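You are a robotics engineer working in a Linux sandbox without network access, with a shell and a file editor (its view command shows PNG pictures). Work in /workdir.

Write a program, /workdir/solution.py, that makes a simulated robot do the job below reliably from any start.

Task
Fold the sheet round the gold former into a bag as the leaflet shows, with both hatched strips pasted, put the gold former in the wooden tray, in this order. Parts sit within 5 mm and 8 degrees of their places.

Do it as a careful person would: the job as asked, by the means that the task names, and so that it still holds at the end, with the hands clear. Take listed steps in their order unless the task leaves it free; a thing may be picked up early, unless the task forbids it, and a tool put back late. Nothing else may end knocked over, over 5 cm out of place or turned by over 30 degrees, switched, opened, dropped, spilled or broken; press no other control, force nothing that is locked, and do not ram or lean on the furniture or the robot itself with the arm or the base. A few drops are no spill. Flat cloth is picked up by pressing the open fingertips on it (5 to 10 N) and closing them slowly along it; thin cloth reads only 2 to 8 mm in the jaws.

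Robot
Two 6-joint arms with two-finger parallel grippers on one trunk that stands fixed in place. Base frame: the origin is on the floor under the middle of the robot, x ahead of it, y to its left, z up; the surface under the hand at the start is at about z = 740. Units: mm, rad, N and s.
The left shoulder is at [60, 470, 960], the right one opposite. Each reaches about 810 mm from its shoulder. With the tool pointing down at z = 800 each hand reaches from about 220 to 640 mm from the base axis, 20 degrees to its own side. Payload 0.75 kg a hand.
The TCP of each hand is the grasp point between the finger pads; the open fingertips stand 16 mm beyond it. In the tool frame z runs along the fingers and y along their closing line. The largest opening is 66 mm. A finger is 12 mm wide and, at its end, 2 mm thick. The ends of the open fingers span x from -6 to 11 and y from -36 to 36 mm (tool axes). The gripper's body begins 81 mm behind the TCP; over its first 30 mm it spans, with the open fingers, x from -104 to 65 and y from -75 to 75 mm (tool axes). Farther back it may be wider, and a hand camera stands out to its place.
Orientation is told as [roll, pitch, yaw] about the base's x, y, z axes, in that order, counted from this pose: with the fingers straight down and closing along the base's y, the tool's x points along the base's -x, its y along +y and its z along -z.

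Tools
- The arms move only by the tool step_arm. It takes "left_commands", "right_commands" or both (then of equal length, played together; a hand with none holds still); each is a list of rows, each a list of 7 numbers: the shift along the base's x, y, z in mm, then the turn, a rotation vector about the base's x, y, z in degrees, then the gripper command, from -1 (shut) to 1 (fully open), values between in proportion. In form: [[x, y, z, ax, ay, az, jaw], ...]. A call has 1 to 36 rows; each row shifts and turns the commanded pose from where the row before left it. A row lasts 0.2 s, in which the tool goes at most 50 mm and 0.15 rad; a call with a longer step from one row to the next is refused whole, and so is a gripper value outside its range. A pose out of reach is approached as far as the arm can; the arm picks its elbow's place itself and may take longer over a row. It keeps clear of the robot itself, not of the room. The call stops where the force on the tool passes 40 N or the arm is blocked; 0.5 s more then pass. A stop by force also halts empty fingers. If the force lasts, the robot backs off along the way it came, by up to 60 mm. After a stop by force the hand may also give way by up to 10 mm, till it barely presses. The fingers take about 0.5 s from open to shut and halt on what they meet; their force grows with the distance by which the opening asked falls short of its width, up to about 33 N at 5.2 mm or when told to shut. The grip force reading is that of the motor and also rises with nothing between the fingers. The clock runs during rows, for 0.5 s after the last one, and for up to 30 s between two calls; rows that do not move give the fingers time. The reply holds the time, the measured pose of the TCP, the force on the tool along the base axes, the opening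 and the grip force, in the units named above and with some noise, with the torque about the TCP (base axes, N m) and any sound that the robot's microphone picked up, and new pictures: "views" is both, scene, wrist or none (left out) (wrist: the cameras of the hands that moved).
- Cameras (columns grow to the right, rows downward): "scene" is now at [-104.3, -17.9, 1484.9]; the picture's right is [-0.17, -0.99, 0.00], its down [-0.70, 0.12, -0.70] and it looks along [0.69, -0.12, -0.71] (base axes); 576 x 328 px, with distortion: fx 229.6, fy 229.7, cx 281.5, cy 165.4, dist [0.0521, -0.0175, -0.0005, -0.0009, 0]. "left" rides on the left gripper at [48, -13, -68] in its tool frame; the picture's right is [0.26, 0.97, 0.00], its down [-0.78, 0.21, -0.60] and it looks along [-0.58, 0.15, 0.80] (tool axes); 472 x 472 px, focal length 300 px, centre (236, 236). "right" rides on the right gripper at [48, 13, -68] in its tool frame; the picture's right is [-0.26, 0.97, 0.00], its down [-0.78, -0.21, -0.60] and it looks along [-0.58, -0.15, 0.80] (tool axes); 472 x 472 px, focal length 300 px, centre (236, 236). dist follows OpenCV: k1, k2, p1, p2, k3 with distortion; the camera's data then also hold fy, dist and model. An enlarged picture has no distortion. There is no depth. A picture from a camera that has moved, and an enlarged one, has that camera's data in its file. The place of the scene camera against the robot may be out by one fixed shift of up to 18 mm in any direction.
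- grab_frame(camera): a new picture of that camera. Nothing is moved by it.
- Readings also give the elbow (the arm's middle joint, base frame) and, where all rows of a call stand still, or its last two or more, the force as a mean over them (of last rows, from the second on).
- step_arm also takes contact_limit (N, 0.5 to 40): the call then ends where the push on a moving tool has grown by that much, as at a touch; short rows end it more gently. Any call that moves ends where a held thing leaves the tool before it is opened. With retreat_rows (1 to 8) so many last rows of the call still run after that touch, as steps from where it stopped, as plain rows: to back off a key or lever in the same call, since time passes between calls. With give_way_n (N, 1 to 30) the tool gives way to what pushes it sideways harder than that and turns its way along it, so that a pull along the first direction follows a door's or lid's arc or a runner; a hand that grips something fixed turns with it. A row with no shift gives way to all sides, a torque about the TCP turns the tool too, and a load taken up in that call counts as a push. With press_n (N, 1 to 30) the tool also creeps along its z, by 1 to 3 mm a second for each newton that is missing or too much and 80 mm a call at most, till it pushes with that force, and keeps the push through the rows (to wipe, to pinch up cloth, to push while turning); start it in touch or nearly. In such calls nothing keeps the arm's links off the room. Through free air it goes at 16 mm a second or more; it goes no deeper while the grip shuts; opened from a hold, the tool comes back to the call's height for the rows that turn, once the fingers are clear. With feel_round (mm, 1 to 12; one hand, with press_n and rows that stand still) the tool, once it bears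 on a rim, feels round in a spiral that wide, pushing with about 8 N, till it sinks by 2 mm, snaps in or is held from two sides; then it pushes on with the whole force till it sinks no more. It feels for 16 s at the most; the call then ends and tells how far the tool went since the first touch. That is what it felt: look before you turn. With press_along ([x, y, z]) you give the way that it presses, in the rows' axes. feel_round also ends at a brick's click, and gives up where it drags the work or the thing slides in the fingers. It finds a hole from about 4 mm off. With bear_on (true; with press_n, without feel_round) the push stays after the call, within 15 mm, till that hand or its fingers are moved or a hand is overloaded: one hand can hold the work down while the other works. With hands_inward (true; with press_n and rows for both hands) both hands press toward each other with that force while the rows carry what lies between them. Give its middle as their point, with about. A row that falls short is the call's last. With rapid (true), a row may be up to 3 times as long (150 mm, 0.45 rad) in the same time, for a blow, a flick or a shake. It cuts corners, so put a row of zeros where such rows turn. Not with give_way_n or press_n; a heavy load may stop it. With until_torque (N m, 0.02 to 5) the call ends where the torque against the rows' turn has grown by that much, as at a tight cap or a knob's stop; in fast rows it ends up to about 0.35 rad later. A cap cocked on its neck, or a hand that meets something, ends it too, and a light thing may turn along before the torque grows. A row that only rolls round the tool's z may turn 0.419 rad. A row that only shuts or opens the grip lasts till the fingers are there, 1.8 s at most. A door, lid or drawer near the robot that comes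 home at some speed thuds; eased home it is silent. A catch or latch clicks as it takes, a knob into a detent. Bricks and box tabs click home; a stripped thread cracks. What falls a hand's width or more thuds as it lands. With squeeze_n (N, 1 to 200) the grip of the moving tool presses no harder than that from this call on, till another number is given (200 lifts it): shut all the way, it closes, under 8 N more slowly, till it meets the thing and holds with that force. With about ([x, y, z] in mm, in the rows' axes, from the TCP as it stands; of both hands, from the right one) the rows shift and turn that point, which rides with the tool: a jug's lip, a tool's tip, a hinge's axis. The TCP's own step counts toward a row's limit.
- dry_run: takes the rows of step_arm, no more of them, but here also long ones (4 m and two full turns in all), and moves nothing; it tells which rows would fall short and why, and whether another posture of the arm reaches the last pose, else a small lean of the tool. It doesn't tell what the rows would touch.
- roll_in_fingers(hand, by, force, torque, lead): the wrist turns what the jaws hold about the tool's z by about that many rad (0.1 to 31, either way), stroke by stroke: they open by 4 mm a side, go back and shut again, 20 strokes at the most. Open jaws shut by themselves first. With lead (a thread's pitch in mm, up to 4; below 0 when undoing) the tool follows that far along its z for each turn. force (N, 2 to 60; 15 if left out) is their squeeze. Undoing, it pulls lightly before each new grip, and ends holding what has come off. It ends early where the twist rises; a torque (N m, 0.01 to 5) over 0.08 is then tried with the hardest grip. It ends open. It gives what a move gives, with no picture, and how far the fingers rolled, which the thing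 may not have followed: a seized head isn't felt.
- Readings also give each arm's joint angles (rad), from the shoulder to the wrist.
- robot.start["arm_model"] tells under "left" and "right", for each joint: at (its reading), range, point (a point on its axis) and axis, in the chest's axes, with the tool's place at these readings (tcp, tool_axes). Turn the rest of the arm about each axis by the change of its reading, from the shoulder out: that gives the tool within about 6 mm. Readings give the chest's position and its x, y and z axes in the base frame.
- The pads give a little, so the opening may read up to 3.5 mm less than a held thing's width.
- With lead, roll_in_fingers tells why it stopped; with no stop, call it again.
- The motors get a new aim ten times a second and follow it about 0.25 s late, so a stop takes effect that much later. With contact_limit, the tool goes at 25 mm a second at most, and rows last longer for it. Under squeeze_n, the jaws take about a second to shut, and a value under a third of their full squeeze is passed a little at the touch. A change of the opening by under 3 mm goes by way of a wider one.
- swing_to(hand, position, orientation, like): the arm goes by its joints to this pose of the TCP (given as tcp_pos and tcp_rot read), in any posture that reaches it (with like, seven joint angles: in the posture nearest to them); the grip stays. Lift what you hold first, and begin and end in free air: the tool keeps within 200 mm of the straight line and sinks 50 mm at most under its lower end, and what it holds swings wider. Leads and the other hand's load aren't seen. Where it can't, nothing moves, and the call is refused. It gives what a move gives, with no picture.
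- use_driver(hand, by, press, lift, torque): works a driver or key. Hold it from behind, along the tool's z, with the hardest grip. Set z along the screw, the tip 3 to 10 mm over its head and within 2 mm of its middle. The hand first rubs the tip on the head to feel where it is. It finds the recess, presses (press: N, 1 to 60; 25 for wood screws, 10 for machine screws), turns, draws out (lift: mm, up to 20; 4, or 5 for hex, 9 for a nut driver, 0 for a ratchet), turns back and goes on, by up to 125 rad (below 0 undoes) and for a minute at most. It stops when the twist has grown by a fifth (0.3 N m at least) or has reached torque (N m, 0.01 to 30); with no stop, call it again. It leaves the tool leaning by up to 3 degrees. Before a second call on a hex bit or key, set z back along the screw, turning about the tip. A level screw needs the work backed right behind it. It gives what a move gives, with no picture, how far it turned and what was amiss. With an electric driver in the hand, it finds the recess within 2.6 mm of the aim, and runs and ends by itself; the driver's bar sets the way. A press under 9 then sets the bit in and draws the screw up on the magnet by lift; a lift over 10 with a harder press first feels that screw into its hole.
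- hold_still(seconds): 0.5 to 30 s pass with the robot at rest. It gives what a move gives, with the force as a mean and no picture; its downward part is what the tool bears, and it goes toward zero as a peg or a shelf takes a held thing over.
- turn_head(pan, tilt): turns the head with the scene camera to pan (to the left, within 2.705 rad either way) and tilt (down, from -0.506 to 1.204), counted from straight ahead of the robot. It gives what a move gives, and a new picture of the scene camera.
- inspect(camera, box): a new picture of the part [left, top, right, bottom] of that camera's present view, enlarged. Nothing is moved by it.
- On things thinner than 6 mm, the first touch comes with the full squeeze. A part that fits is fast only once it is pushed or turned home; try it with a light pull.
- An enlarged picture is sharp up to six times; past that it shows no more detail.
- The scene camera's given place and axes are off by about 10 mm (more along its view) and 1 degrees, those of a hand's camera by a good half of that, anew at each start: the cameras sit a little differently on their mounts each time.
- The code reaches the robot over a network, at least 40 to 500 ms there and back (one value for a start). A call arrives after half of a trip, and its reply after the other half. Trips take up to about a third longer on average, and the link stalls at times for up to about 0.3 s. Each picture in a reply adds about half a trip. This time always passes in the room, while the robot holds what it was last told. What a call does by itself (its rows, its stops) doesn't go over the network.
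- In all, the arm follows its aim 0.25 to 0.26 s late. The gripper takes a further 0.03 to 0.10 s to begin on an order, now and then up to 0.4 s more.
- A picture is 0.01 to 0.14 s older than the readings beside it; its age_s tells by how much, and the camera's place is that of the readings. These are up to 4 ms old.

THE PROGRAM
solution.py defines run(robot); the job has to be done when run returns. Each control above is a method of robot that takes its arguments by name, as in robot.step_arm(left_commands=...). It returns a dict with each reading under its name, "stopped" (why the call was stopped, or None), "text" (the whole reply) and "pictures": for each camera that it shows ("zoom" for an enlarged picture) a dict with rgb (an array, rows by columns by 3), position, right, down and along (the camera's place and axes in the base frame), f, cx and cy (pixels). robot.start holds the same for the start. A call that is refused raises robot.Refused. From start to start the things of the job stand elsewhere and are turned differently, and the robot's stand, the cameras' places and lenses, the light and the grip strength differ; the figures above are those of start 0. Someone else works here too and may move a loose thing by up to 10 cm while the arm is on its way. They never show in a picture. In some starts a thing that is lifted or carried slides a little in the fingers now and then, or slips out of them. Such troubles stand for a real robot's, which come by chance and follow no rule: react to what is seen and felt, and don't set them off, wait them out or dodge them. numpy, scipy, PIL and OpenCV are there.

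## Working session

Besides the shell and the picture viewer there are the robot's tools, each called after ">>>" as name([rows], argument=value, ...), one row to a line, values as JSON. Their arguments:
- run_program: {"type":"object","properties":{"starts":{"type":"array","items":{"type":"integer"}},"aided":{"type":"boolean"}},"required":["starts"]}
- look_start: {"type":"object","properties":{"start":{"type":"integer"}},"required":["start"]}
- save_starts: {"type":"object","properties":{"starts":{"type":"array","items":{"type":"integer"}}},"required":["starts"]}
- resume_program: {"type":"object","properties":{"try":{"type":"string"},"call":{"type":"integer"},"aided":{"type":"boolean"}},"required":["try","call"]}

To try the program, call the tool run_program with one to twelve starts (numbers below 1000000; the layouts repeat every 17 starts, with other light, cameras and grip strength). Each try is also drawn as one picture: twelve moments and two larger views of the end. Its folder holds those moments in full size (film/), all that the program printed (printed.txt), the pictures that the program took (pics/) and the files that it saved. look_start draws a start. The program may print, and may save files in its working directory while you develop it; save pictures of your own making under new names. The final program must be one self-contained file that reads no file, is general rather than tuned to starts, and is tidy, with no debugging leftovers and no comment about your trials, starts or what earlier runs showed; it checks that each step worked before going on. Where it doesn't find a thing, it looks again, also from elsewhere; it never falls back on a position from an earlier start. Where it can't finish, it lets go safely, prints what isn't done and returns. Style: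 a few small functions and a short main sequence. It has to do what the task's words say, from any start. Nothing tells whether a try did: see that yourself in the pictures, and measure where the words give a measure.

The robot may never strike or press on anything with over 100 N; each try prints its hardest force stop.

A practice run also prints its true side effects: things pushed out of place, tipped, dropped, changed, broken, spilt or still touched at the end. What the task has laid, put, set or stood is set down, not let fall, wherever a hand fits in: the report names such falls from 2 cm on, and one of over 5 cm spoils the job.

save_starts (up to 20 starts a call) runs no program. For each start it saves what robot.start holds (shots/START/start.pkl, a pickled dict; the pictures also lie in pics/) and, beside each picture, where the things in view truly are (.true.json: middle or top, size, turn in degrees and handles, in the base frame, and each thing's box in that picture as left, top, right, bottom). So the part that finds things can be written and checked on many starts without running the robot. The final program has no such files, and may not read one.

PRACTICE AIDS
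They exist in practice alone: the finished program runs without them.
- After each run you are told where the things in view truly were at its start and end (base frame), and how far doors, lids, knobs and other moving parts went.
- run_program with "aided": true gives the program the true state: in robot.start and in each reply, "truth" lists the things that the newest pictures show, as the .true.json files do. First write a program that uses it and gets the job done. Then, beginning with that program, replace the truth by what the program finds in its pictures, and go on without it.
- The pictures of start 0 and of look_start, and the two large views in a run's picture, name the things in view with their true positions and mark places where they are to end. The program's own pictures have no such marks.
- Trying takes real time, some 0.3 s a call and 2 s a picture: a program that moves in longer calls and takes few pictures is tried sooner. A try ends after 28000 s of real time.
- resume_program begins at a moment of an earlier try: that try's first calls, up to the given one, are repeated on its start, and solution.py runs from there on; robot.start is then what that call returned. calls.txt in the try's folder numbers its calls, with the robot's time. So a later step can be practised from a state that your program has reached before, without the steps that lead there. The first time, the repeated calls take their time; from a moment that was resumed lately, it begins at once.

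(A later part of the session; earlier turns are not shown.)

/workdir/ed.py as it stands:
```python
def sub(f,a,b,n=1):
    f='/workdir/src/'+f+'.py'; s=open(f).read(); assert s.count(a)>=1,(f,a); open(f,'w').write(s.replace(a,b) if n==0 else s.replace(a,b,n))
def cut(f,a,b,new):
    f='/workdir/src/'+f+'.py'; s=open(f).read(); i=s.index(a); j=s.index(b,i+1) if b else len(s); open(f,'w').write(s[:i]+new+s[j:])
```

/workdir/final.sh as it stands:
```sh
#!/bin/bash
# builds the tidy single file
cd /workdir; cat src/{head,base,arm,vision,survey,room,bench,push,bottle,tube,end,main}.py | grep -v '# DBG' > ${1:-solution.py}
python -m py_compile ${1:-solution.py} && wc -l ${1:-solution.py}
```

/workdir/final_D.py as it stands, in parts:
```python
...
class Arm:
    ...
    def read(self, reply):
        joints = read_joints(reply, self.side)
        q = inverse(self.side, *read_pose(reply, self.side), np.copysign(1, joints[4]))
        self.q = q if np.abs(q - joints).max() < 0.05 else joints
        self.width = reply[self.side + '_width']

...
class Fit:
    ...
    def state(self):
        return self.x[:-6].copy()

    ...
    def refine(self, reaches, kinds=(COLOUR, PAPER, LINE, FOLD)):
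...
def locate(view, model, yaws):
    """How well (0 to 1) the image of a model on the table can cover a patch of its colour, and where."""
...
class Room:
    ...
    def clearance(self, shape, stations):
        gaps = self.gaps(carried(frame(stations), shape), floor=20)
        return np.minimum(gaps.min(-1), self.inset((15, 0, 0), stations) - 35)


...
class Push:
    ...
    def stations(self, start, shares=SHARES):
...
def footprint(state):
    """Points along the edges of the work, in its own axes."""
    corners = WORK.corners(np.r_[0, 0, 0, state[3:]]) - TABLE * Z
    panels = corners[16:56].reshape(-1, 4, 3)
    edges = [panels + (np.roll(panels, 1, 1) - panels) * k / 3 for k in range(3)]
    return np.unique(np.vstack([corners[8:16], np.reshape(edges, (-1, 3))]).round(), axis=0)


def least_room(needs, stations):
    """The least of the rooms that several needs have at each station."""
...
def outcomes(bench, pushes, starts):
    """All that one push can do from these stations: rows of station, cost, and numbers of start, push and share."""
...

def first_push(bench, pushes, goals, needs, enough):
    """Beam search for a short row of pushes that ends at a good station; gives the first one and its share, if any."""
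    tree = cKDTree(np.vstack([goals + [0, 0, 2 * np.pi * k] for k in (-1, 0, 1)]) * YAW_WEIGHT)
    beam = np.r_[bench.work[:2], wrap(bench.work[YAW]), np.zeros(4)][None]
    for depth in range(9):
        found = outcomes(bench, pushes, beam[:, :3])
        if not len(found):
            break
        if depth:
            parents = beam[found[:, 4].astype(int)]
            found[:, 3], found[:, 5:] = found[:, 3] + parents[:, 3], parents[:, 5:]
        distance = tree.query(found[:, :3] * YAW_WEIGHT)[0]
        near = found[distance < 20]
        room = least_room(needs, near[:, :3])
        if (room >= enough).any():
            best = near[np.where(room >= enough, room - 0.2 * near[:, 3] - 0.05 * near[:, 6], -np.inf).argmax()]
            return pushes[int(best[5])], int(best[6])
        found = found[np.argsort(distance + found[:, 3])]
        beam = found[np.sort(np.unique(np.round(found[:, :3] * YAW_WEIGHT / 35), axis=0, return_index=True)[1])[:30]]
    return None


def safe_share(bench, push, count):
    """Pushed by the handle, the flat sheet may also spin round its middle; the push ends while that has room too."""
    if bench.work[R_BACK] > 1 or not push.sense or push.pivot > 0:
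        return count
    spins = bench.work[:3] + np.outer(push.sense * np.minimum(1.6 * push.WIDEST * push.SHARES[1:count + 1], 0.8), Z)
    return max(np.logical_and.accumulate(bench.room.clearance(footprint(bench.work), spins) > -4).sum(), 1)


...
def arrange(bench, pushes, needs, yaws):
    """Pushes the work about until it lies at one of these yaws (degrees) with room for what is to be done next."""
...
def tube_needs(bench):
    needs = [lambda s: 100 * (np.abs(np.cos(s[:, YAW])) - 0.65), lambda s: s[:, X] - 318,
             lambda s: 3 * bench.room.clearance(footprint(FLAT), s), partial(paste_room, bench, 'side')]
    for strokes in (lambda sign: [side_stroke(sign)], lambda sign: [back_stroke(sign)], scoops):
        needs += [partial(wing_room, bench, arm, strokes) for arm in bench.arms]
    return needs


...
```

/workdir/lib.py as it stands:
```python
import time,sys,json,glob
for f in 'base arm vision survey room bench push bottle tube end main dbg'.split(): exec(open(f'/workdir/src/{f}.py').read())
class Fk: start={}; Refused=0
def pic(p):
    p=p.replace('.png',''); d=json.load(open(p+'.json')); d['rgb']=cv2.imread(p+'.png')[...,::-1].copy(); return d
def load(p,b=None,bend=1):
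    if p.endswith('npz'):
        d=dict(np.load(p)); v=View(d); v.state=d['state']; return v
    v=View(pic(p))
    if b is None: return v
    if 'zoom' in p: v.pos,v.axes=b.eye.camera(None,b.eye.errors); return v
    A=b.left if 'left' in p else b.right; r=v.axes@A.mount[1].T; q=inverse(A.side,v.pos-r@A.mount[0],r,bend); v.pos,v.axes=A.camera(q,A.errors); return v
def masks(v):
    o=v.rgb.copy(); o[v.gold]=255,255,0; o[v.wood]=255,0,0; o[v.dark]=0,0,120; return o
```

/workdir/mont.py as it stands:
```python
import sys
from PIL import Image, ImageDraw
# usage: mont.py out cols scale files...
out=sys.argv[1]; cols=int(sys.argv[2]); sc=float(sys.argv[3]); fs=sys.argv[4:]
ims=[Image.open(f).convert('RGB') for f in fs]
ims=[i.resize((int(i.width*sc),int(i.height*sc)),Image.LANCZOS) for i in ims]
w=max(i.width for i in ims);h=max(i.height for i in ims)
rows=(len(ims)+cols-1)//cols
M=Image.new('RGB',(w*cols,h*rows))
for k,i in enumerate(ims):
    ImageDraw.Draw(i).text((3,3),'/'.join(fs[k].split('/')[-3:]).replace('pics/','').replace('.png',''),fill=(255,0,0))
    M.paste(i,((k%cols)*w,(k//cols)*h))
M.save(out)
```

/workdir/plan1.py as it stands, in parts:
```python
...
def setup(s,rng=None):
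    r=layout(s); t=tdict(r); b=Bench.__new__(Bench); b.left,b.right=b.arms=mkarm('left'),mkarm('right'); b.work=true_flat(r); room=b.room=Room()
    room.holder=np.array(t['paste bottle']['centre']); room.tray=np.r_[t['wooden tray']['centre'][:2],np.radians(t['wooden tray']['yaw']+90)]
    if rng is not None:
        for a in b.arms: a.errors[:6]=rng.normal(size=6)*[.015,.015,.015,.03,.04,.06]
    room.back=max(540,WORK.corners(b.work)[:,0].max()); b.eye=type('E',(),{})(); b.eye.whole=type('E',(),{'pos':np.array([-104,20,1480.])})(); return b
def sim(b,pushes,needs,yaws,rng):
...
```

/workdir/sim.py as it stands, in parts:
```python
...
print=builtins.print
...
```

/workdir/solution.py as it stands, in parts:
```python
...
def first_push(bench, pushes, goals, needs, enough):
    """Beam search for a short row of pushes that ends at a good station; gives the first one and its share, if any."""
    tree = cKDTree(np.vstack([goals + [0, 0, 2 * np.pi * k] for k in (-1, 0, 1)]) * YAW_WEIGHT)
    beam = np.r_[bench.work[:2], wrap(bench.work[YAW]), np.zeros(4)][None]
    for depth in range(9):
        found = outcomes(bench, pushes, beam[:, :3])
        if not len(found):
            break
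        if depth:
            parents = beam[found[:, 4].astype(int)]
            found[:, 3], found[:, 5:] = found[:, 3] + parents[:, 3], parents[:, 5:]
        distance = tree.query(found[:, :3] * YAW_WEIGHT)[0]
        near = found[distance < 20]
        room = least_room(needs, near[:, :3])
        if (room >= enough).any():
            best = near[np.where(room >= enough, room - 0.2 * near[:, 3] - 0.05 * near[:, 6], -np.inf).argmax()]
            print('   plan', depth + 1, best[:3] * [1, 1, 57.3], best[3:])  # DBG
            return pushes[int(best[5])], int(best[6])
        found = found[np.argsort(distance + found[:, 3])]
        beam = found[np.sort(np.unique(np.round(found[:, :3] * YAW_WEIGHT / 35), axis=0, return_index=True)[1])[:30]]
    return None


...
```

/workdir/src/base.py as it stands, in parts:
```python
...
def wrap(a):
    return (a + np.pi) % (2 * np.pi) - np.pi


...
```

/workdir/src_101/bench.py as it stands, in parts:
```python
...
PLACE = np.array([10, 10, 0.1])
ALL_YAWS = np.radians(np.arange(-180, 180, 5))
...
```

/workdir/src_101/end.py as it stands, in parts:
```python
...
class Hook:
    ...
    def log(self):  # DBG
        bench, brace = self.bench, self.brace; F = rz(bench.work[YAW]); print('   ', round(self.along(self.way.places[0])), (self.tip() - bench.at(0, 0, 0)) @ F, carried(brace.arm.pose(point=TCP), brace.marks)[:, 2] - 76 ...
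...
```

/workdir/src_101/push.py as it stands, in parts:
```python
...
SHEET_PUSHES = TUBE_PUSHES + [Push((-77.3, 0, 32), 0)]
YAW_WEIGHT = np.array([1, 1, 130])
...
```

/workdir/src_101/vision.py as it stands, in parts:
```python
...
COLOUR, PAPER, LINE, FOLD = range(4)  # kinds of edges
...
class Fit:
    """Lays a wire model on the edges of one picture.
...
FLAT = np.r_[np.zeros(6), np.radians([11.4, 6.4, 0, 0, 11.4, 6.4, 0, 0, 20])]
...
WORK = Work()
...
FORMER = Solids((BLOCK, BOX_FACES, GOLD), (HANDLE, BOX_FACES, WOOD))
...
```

```bash
cd /workdir && cat > /tmp/a.py <<'E'
exec(open('lib.py').read())
last=None
for p in sorted(glob.glob('runs/101_start237/pics/*_zoom.png')):
    n=int(p.split('/')[-1][:3])
    if n<52 or n>520: continue
    d=json.load(open(p[:-4]+'.json'))
    v=load(p)
    s,g=locate(v,FORMER,ALL_YAWS[::2] if last is None else last[2]+ALL_YAWS[20:53:2])
    if s<0.5: continue
    f=Fit(v,WORK,np.r_[g,FLAT[3:]],np.r_[PLACE,np.zeros(12)]).refine((16,8),(COLOUR,)).refine((10,5,3))
    if f.share>0.4 and (last is None or np.abs((f.state[:3]-last)*YAW_WEIGHT).max()>2.5):
        last=f.state[:3]; print(n,last*[1,1,57.3],round(f.share,2),flush=True)
E
timeout 500 python /tmp/a.py; cat sim.py | head -70; cat sims.sh
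```

```text
52 [373.2 252.1  89.1] 0.56
70 [367.3 251.8  95.7] 0.67
81 [360.8 251.1  95.8] 0.62
91 [371.5 162.9  95.8] 0.85
102 [352.8 162.2  85.9] 0.79
112 [346.4 163.   85.7] 0.78
122 [345.5 141.6  85.7] 0.72
141 [343.6 120.8  85.6] 0.64
151 [353.1 119.9  79.4] 0.7
161 [362.  117.9  73.2] 0.74
171 [351.5 117.8  74.7] 0.69
181 [360.9 114.9  68.8] 0.73
191 [370.  111.2  62.7] 0.78
200 [363.5 115.9  58.4] 0.78
210 [395.4  83.7  28.1] 0.74
220 [407.4 143.7  -9.9] 0.48
221 [384.9 146.6  -8.6] 0.63
# kinematic dry run of the whole job with stubbed senses: sim.py seeds...
import time,sys,json,glob
for f in 'base arm vision survey room bench push bottle tube end main dbg'.split(): exec(compile(''.join(l if '# DBG' not in l else '\n' for l in open(f'src/{f}.py')),f'src/{f}.py','exec'))
src=open('plan1.py').read(); exec(src[src.index('def layout'):src.index('def sim(')])
print=builtins.print
class Fk: start={}; Refused=KeyError
b0=restore(Fk(),'runs/059_start28/k009.pkl')
def one(s):
    rng=np.random.default_rng(s); b=setup(s%17,rng); log=[]; n=rng.normal
    b.room.holder=np.r_[b.room.holder[:2]+n(size=2)*3,0]; b.room.tray+=n(size=3)*[3,3,.01]; b.work[:3]+=n(size=3)*[3,3,.01]
    rig=b.rig=Rig.__new__(Rig); rig.left,rig.right=b.arms; b.move,b.grip=rig.move,None; worst=[99,'']; calls=[0]
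    for a,a0 in zip(b.arms,b0.arms): a.mount=a0.mount; a.errors=np.r_[a.errors[:13],n(size=5)*[.004,.004,2,3,1]]; a.width=66; a.force=np.zeros(3); a.push=np.zeros(3)
    def play(paths,**k):
        calls[0]+=max(map(len,paths.values()))+6
        for a,p in paths.items():
            g=b.room.hand_gap(a,np.array(p),max(a.jaw,a.width if a.jaw==0 and a.held else 0)).min()
            if g<worst[0] and not (a is b.left and any(f.name in('take','put_back','fly','lift') for f in traceback.extract_stack())): worst[:]=g,a.side+':'+'/'.join(f.name for f in traceback.extract_stack()[2:-1])
            a.q=a.aim=p[-1]
        d=cdist(*[carried(a.pose(point=TCP),hand_points(a.jaw)) for a in b.arms]).min()
        if d<5: log.append(f'HANDS{d:.0f}')
    def grip(a,o): a.jaw=o; a.held=o==0; a.width=o or 28; return a.width
    def setp(a,q): a.q=a.aim=q
    for a in b.arms: a.held=False
    rig.play=play; b.grip=grip; rig.set_posture=setp
    b.robot=type('R',(),{'hold_still':lambda *a,**k:None,'Refused':KeyError})()
    def fw(): b.work[:3]+=n(size=3)*[2.5,2.5,.025]; return type('F',(),{'model':WORK})
    b.find_work=fw; b.brace=None; b.confirm_tray=b.find_tray=b.find_holder=lambda:None; b.confirm=lambda m,s,**k:type('F',(),{'state':s}); b.hand_view=lambda *a,**k:type("V",(),{"on_level":lambda p,z:p,"project":lambda p:p,"gold":np.ones(3,bool),"wood":np.ones(3,bool)})
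    b.search=lambda *a,**k:type('F',(),{'state':a[2][:3].copy()+n(size=3)*[2,2,.02]})
    ax1=rot(n(size=3)*[.01,.04,.01])@unit(Bottle.NOZZLE); c1=Bottle.NOZZLE-101*unit(Bottle.NOZZLE)+n(size=3)*[3,1,3]; b.room.seat=np.zeros(3)
    G=globals(); G['sight_band']=lambda v,ax:(np.r_[b.room.holder[:2],857],ax) if ax[2]==-1 else (c1,ax1)
    G['headroom']=lambda b,a,blk,**k:a.pose(point=TCP)[0][2]-774; bc=G.setdefault('bc0',best_carry)
    def bc2(*a):
        r=bc(*a)
        if len(a[2])>1 and 'm' not in ''.join(log): log.append(f'm{r[0]:.1f}')
        return r
    G['best_carry']=bc2
    G['paint']=lambda *a:np.ones(3)
    G['bare_spots']=lambda *a:[]; m=iter([83,55,-77]); G['find_mouth']=lambda *a:next(m)
    G['Fit']=type('F',(),{'__init__':lambda *a:None,'refine':lambda s,*a:s,'scan':lambda s,k,v:v[-1],'share':1})
    def sw(b): b.work[[L_SIDE,R_SIDE]]=HALF_RAISED; b.work[:3]+=n(size=3)*[2,2,.01]
    G['sight_wings']=sw
    sh=G.setdefault('shove0',shove)
    def sh2(bench,push,count):
        w=bench.work[:3].copy(); sh(bench,push,count); spin=bench.work[R_BACK]<1 and push.sense and push.pivot<0 and rng.random()<.3; log.append('s' if spin else 'p')
        if spin: bench.work[:3]=w+np.clip(1.6*(bench.work[YAW]-w[2]),-.8,.8)*Z
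        c=bench.room.clearance(footprint(bench.work),bench.work[:3])
        if c<-6: log.append(f'({c:.0f})')
    G['shove']=sh2
    try:
        for prepare,steps in STAGES[1:]:
            if prepare is not Bench.find_tray: prepare(b)
            log.append(str((b.work[:3]*[1,1,57.3]).round().astype(int)))
            for f in steps.values(): f(b)
            let_go(b)
        res='ok'
    except Trouble as e: res='FAIL '+str(e)+' '+'/'.join(f.name for f in traceback.extract_tb(e.__traceback__)[1:])
    print(s,s%17,res,''.join(log),f'gap {worst[0]:.0f} {worst[1] if worst[0]<3 else ""} {calls[0]/5:.0f}s',flush=True)
for s in map(int,sys.argv[1:]): one(s)
#!/bin/bash
cd /workdir; a=(); b=(); i=0; for s in "$@"; do if ((i++%2)); then a+=($s); else b+=($s); fi; done
OMP_NUM_THREADS=1 python sim.py ${a[@]} > /tmp/sim0.txt 2>&1 & OMP_NUM_THREADS=1 python sim.py ${b[@]} > /tmp/sim1.txt 2>&1; wait; sort /tmp/sim?.txt | cut -c1-170
```

```bash
cd /workdir && sed -i 's/n<52 or n>520/n<219 or n>360/; s/ALL_YAWS\[::2\] if last is None else last\[2\]+ALL_YAWS\[20:53:2\]/ALL_YAWS[22:50]/; s/if s<0.5: continue/if s<0.35: continue/; s/f.share>0.4/f.share>0.3/' /tmp/a.py; timeout 250 python /tmp/a.py & OMP_NUM_THREADS=1 timeout 280 python sim.py 16 33 50 67 84 101; wait; grep -h "wooden tray\|paste bottle" shots/16/pics/*scene*.true.json -A4 | tr -d ' \n' | cut -c1-300
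```

```text
221 [384.9 146.6  -8.6] 0.63
{"time_s":0.0,"things":[{"name":"whitescoredsheet","centre":[377.0,256.0,740.0],"size":[100.0,163.0,1.0],"yaw":-1.0,"tilt":0,"foot_top_z":[740.0,741.0],"box":[193,173,249,198]},{"name":"goldformer","centre":[377.0,290.0,765.0],"size":[98.0,222.0,48.0],"yaw":-1.0,"tilt":0,"foot_top_z":[741.0,789.0],"Traceback (most recent call last):
  File "/workdir/sim.py", line 58, in <module>
    for s in map(int,sys.argv[1:]): one(s)
                                    ~~~^^^
  File "/workdir/sim.py", line 53, in one
    for f in steps.values(): f(b)
                             ~^^^
  File "src/bottle.py", line 230, in paste
    bottle.take()
    ~~~~~~~~~~~^^
  File "src/bottle.py", line 102, in take
    self.watch()
    ~~~~~~~~~~^^
  File "src/bottle.py", line 119, in watch
    if unit(band - view.pos) @ axis > 0.52:
                   ^^^^^^^^
AttributeError: type object 'V' has no attribute 'pos'
```

```bash
cd /workdir && sed -i 's/type("V",(),{"on_level"/type("V",(),{"pos":np.array([48,-13,-68.]),"on_level"/' sim.py; P=runs/101_start237/pics; ls $P | grep png | awk -F_ '$1>215 && $1<400' | tr '\n' ' '; python mont.py /tmp/m.png 5 0.42 $(ls $P/*zoom.png | awk -F'[/_]' '$5>205 && $5<345' | awk 'NR%2==0' | head -25); ./sims.sh 16 33 50 67 84 101
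```

```text
220_zoom.png 221_zoom.png 222_zoom.png 223_zoom.png 224_zoom.png 226_left.png 229_left.png 231_left.png 234_left.png 235_zoom.png 239_left.png 243_left.png 245_left.png 246_zoom.png 247_left.png 249_left.png 253_left.png 255_left.png 257_left.png 259_left.png 261_left.png 266_zoom.png 272_zoom.png 275_zoom.png 287_zoom.png 290_zoom.png 291_zoom.png 292_zoom.png 293_zoom.png 296_zoom.png 301_zoom.png 302_zoom.png 303_zoom.png 305_zoom.png 310_zoom.png 311_zoom.png 312_zoom.png 315_zoom.png 320_zoom.png 321_zoom.png 322_zoom.png 324_zoom.png 337_left.png 344_left.png 351_left.png 360_left.png 362_zoom.png 363_zoom.png 365_left.png 370_left.png 372_left.png 374_left.png 375_zoom.png 378_left.png 382_left.png 384_left.png 385_zoom.png 386_left.png 388_left.png 391_left.png 393_left.png 395_left.png 397_left.png 399_left.png 101 16 ok ppppppss(-13)ppppp[390 152  -6]ppp[393 132 -76][395 122 -76]m6.5 gap 13  695s
16 16 ok pppppppppp[339 149  16]pp[379 111 -71][377 116 -71]m6.5 gap 4  649s
33 16 FAIL the work cannot be pushed to where the hands can get at it lay_out_sheet/arrange ppp gap 40  57s
50 16 ok ppppppppp[349 195 165]pp[ 360  111 -104][ 355   91 -104]m6.5 gap 6  611s
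67 16 ok pppppppppppp[331 154  -2]pp[378 147 -77][383 127 -77]m6.5 gap 5  677s
84 16 ok pppppspp[373 161  -4]ppp[395 127 -72][397 122 -72]m6.5 gap 5  614s
```

View /tmp/m.png

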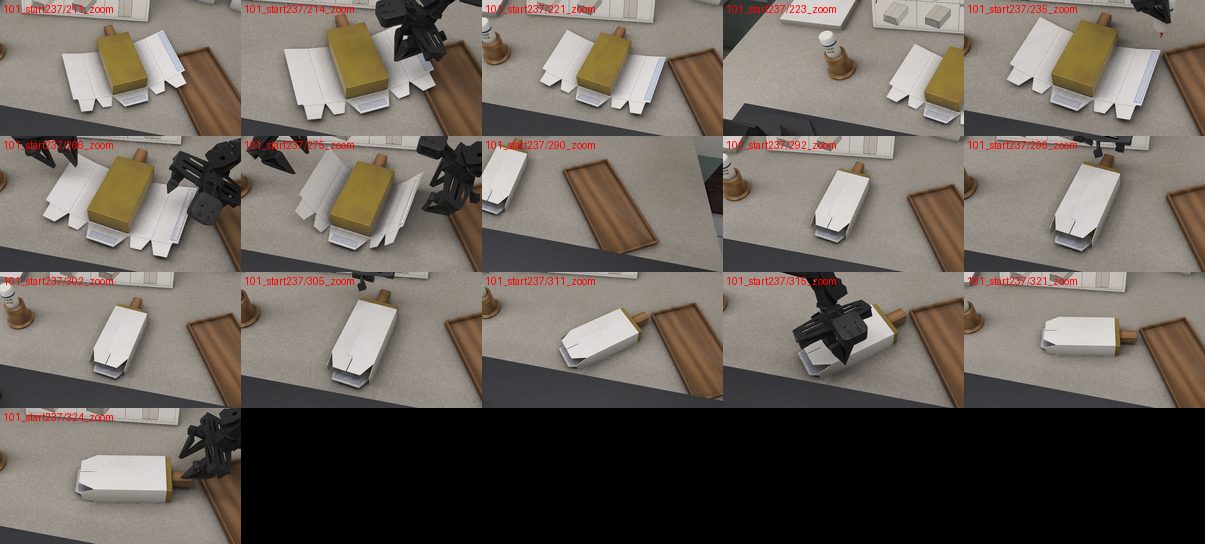

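```bash
cd /workdir && grep -n "" runs/101_start237/calls.txt | awk '{t=$2; if (t-p>14) print $0, t-p; p=t}' | head; cat plan1.py | head -40; diff sim.py simv.py | head -20
```

```text
44:44 163.7 s step_arm 18.7
89:89 311.8 s step_arm 19.4
98:98 357.4 s step_arm 31.5
106:106 386.4 s step_arm 25.5
import time,sys,json,glob
for f in 'base arm vision survey room bench push bottle tube end dbg'.split(): exec(open(f'src/{f}.py').read())
def layout(s):
    th={}
    for f in glob.glob(f'shots/{s}/pics/*.true.json'):
        for x in json.load(open(f))['things']: th[x['name']]=x
    return {'truth':list(th.values())}
def mkarm(side):
    a=Arm.__new__(Arm); a.side=side; a.errors=np.zeros(13); a.q=a.aim=np.array([0,-.3,1.8,0,1.3,0]); a.jaw=66; return a
def setup(s,rng=None):
    r=layout(s); t=tdict(r); b=Bench.__new__(Bench); b.left,b.right=b.arms=mkarm('left'),mkarm('right'); b.work=true_flat(r); room=b.room=Room()
    room.holder=np.array(t['paste bottle']['centre']); room.tray=np.r_[t['wooden tray']['centre'][:2],np.radians(t['wooden tray']['yaw']+90)]
    if rng is not None:
        for a in b.arms: a.errors[:6]=rng.normal(size=6)*[.015,.015,.015,.03,.04,.06]
    room.back=max(540,WORK.corners(b.work)[:,0].max()); b.eye=type('E',(),{})(); b.eye.whole=type('E',(),{'pos':np.array([-104,20,1480.])})(); return b
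def sim(b,pushes,needs,yaws,rng):
    log=[]
    def shove(bench,push,count):
        st=push.stations(bench.work[:3])[:count+1]; g=bench.room.clearance(footprint(bench.work),st).min()
        bench.work[:3]=st[-1]+rng.normal(size=3)*[2.5,2.5,.025]; log.append(f'{pushes.index(push)}x{count}({g:.0f})')
    globals()['shove']=shove; b.find_work=lambda:None; t=time.time()
    try: arrange(b,pushes,needs,yaws); res='ok'
    except Trouble as e: res='FAIL '+str(e)[:25]
    return f"{res} {' '.join(log)} -> {(b.work[:3]*[1,1,57.3]).round()} room {least_room(needs,b.work[None,:3])[0]:.0f} {time.time()-t:.0f}s"
_p=print; print=lambda *a,**k:None
if __name__=='__main__':
  for s in map(int,sys.argv[1:]):
    rng=np.random.default_rng(s); b=setup(s%17,rng if s>16 else None)
    _p(s,(b.work[:3]*[1,1,57.3]).round(),sim(b,SHEET_PUSHES,tube_needs(b),np.r_[-30:31:10,150:211:10],rng))
    b.work[[L_SIDE,L_BACK,R_SIDE,R_BACK]]=np.pi/2
    _p('      ',sim(b,TUBE_PUSHES,end_needs(b),np.r_[-118:-55:8],rng),flush=True)
3c3
< for f in 'base arm vision survey room bench push bottle tube end main dbg'.split(): exec(compile(''.join(l if '# DBG' not in l else '\n' for l in open(f'src/{f}.py')),f'src/{f}.py','exec'))
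---
> for f in 'base arm vision survey room bench push bottle tube end main dbg'.split(): exec(compile(''.join(l if '# DBG' not in l or "'   stations" in l or "'   plan" in l else '\n' for l in open(f'src/{f}.py')),f'src/{f}.py','exec'))
27c27
<     b.find_work=fw; b.brace=None; b.confirm_tray=b.find_tray=b.find_holder=lambda:None; b.confirm=lambda m,s,**k:type('F',(),{'state':s}); b.hand_view=lambda *a,**k:type("V",(),{"pos":np.array([48,-13,-68.]),"on_level":lambda p,z:p,"project":lambda p:p,"gold":np.ones(3,bool),"wood":np.ones(3,bool)})
---
>     b.find_work=fw; b.brace=None; b.confirm_tray=b.find_tray=b.find_holder=lambda:None; b.confirm=lambda m,s,**k:type('F',(),{'state':s}); b.hand_view=lambda *a,**k:type("V",(),{"on_level":lambda p,z:p,"project":lambda p:p,"gold":np.ones(3,bool),"wood":np.ones(3,bool)})
```

```bash
cd /workdir && cat > lay1.py <<'E'
# first arrange only, several planner variants: lay1.py variant seeds...
import time,sys,json,glob
for f in 'base arm vision survey room bench push bottle tube end main dbg'.split(): exec(compile(''.join(l if '# DBG' not in l else '\n' for l in open(f'src/{f}.py')),f'src/{f}.py','exec'))
src=open('plan1.py').read(); exec(src[src.index('def layout'):src.index('def sim(')])
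print=builtins.print
V=sys.argv[1]
if V!='0': exec(open(f'var{V}.py').read())
def one(s):
    rng=np.random.default_rng(s); b=setup(s%17,rng); log=[]; n=rng.normal
    b.room.holder=np.r_[b.room.holder[:2]+n(size=2)*3,0]; b.room.tray+=n(size=3)*[3,3,.01]; b.work[:3]+=n(size=3)*[3,3,.01]
    for a in b.arms: a.errors=np.r_[a.errors[:13],n(size=5)*[.004,.004,2,3,1]]
    b.confirm_tray=lambda:None
    def fw(): b.work[:3]+=n(size=3)*[2.5,2.5,.025]
    b.find_work=fw; G=globals(); fp=G.setdefault('fp0',first_push)
    def fp2(*a):
        r=fp(*a)
        if not r: log.append('!')
        return r
    def sh(bench,push,count):
        w=bench.work[:3].copy(); k=safe_share(bench,push,count); bench.work[:3]=push.stations(w)[k]
        spin=push.sense and push.pivot<0 and rng.random()<.15; log.append('s' if spin else 'p' if k==count else 'c')
        if spin: bench.work[:3]=w+np.clip(1.6*(bench.work[YAW]-w[2]),-.8,.8)*Z
        c=bench.room.clearance(footprint(bench.work),bench.work[:3])
        if c<-6: log.append(f'({c:.0f})')
    G['shove']=sh; G['first_push']=fp2; t=time.process_time(); res='FAIL'
    for k in range(2):
        try: arrange(b,SHEET_PUSHES,tube_needs(b),np.r_[-30:31:10,150:211:10]); res='ok'; break
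        except Trouble: log.append('|'); fw()
    print(V,s,s%17,res,''.join(log),(b.work[:3]*[1,1,57.3]).round(),f'room {least_room(tube_needs(b),b.work[None,:3])[0]:.0f} cpu {time.process_time()-t:.0f}',flush=True)
for s in map(int,sys.argv[2:]): one(s)
E
cat > var1.py <<'E'
def first_push(bench, pushes, goals, needs, enough):
    tree = cKDTree(np.vstack([goals + [0, 0, 2 * np.pi * k] for k in (-1, 0, 1)]) * YAW_WEIGHT)
    beam = visited = np.r_[bench.work[:2], wrap(bench.work[YAW]), np.zeros(4)][None]
    for depth in range(9):
        found = outcomes(bench, pushes, beam[:, :3])
        if depth:
            parents = beam[found[:, 4].astype(int)]
            found[:, 3], found[:, 5:] = found[:, 3] + parents[:, 3], parents[:, 5:]
        distance = tree.query(found[:, :3] * YAW_WEIGHT)[0]
        near = found[distance < 20]
        room = least_room(needs, near[:, :3])
        if (room >= enough).any():
            best = near[np.where(room >= enough, room - 0.2 * near[:, 3] - 0.05 * near[:, 6], -np.inf).argmax()]
            return pushes[int(best[5])], int(best[6])
        found = found[np.argsort(distance + found[:, 3])]
        found = found[cdist(found[:, :3] * YAW_WEIGHT, visited[:, :3] * YAW_WEIGHT).min(1) > 9]
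        if not len(found):
            break
        beam = found[np.sort(np.unique(np.round(found[:, :3] * YAW_WEIGHT / 35), axis=0, return_index=True)[1])[:30]]
        visited = np.vstack([visited, beam])
    return None
E
export OMP_NUM_THREADS=1; S=$(seq 16 17 170); (timeout 400 python lay1.py 0 $S > /tmp/v0.txt 2>&1 &  timeout 400 python lay1.py 1 $S > /tmp/v1.txt 2>&1; wait); cat /tmp/v0.txt /tmp/v1.txt
```

```text
0 16 16 ok !ppppps(-7)pp [390. 142. -11.] room 16 cpu 15
0 33 16 ok cpppppppppppcpp [388. 179.   0.] room 8 cpu 31
0 50 16 ok !pppppppp [352. 168.  -3.] room 20 cpu 17
0 67 16 ok !pppccpccpp [380. 157.  -8.] room 20 cpu 19
0 84 16 ok pppcpppps(-15)pcpp [384. 140. -10.] room 18 cpu 18
0 101 16 ok p!ppppspppcspp [387. 173.  -2.] room 15 cpu 27
0 118 16 ok p!ppp!cpsc!pcpppp [324. 182. 164.] room 2 cpu 35
0 135 16 ok p!ppspps(-8)ccpp [394. 149.  -6.] room 11 cpu 19
0 152 16 ok !!p!pppccppp [361. 126.  -9.] room 18 cpu 24
0 169 16 ok !!ppcppccpp [383. 166.  -3.] room 14 cpu 18
1 16 16 ok cppccppsp [363. 174. 184.] room 19 cpu 13
1 33 16 ok ppppccsp [367. 155.  -1.] room 20 cpu 11
1 50 16 ok cpcppppppccp [395. 152. 172.] room 20 cpu 16
1 67 16 ok pp!pppss(-13)pcpp [371. 173.  -1.] room 15 cpu 24
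1 84 16 ok ppcppcppp [383. 164.  -5.] room 14 cpu 12
1 101 16 ok ppppppppspspccpp [336. 177.   8.] room 17 cpu 29
1 118 16 ok p!ppppscpp [342. 126.  15.] room 11 cpu 17
1 135 16 ok pcppppppcpppp [341. 151. 175.] room 20 cpu 25
1 152 16 ok pppps(-9)csp [363. 148. 177.] room 20 cpu 11
1 169 16 ok ppcppccpp [383. 166.  -3.] room 14 cpu 11
```

```bash
cd /workdir && cat > e_.py <<'E'
from ed import *
sub('push',"    beam = np.r_[bench.work[:2]","    beam = visited = np.r_[bench.work[:2]")
sub('push',"""        if not len(found):
            break
        if depth:""","        if depth:")
sub('push',"""        found = found[np.argsort(distance + found[:, 3])]
""","""        found = found[np.argsort(distance + found[:, 3])]
        found = found[cdist(found[:, :3] * YAW_WEIGHT, visited[:, :3] * YAW_WEIGHT).min(1) > 9]
        if not len(found):
            break
""")
sub('push',"""return_index=True)[1])[:30]]
""","""return_index=True)[1])[:30]]
        visited = np.vstack([visited, beam])
""")
E
python e_.py; rm e_.py; ./final.sh; python unused.py solution.py; awk 'length>120' solution.py; cat > /tmp/t.py <<'E'
exec(open('lay1.py').read().replace("V=sys.argv[1]","V='0'").replace("sys.argv[2:]","[]"))
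b=setup(16); 
for a in b.arms: a.errors=np.zeros(18)
b.room.tray[:2]=b.work[:2]
print(first_push(b,SHEET_PUSHES,np.array([[380,150,0.]]),tube_needs(b),5))
E
python /tmp/t.py; ./sims.sh 33 4 8 11 13 1; cp solution.py final_E.py; cp -r src src_103
```

```text
2007 solution.py
def run 2000
undefined []
None
1 1 ok pp[367 122 -10]ppp[345 113 -88][346  98 -88]m6.5 gap 13  493s
11 11 ok p[330 172  11]pppp[ 341  119 -111][ 345  128 -111]m6.5 gap 6  511s
13 13 ok ppp[ 345  228 -188]pp[426 197 -96][426 197 -96]m6.5 gap 6  520s
33 16 ok ppppppppppssp[336 146  11]pp[381 114 -74][380 118 -74]m6.5 gap 15  688s
4 4 ok sp[349 193   5]pp[384 175 -74][390 156 -74]m6.5 gap -6 left:close_bottom/fold_flaps/<genexpr>/<genexpr>/fold_flap/follow/move 488s
8 8 ok pp[ 400  152 -192]ppp[425 128 -95][424 113 -95]m6.5 gap 16  494s
```

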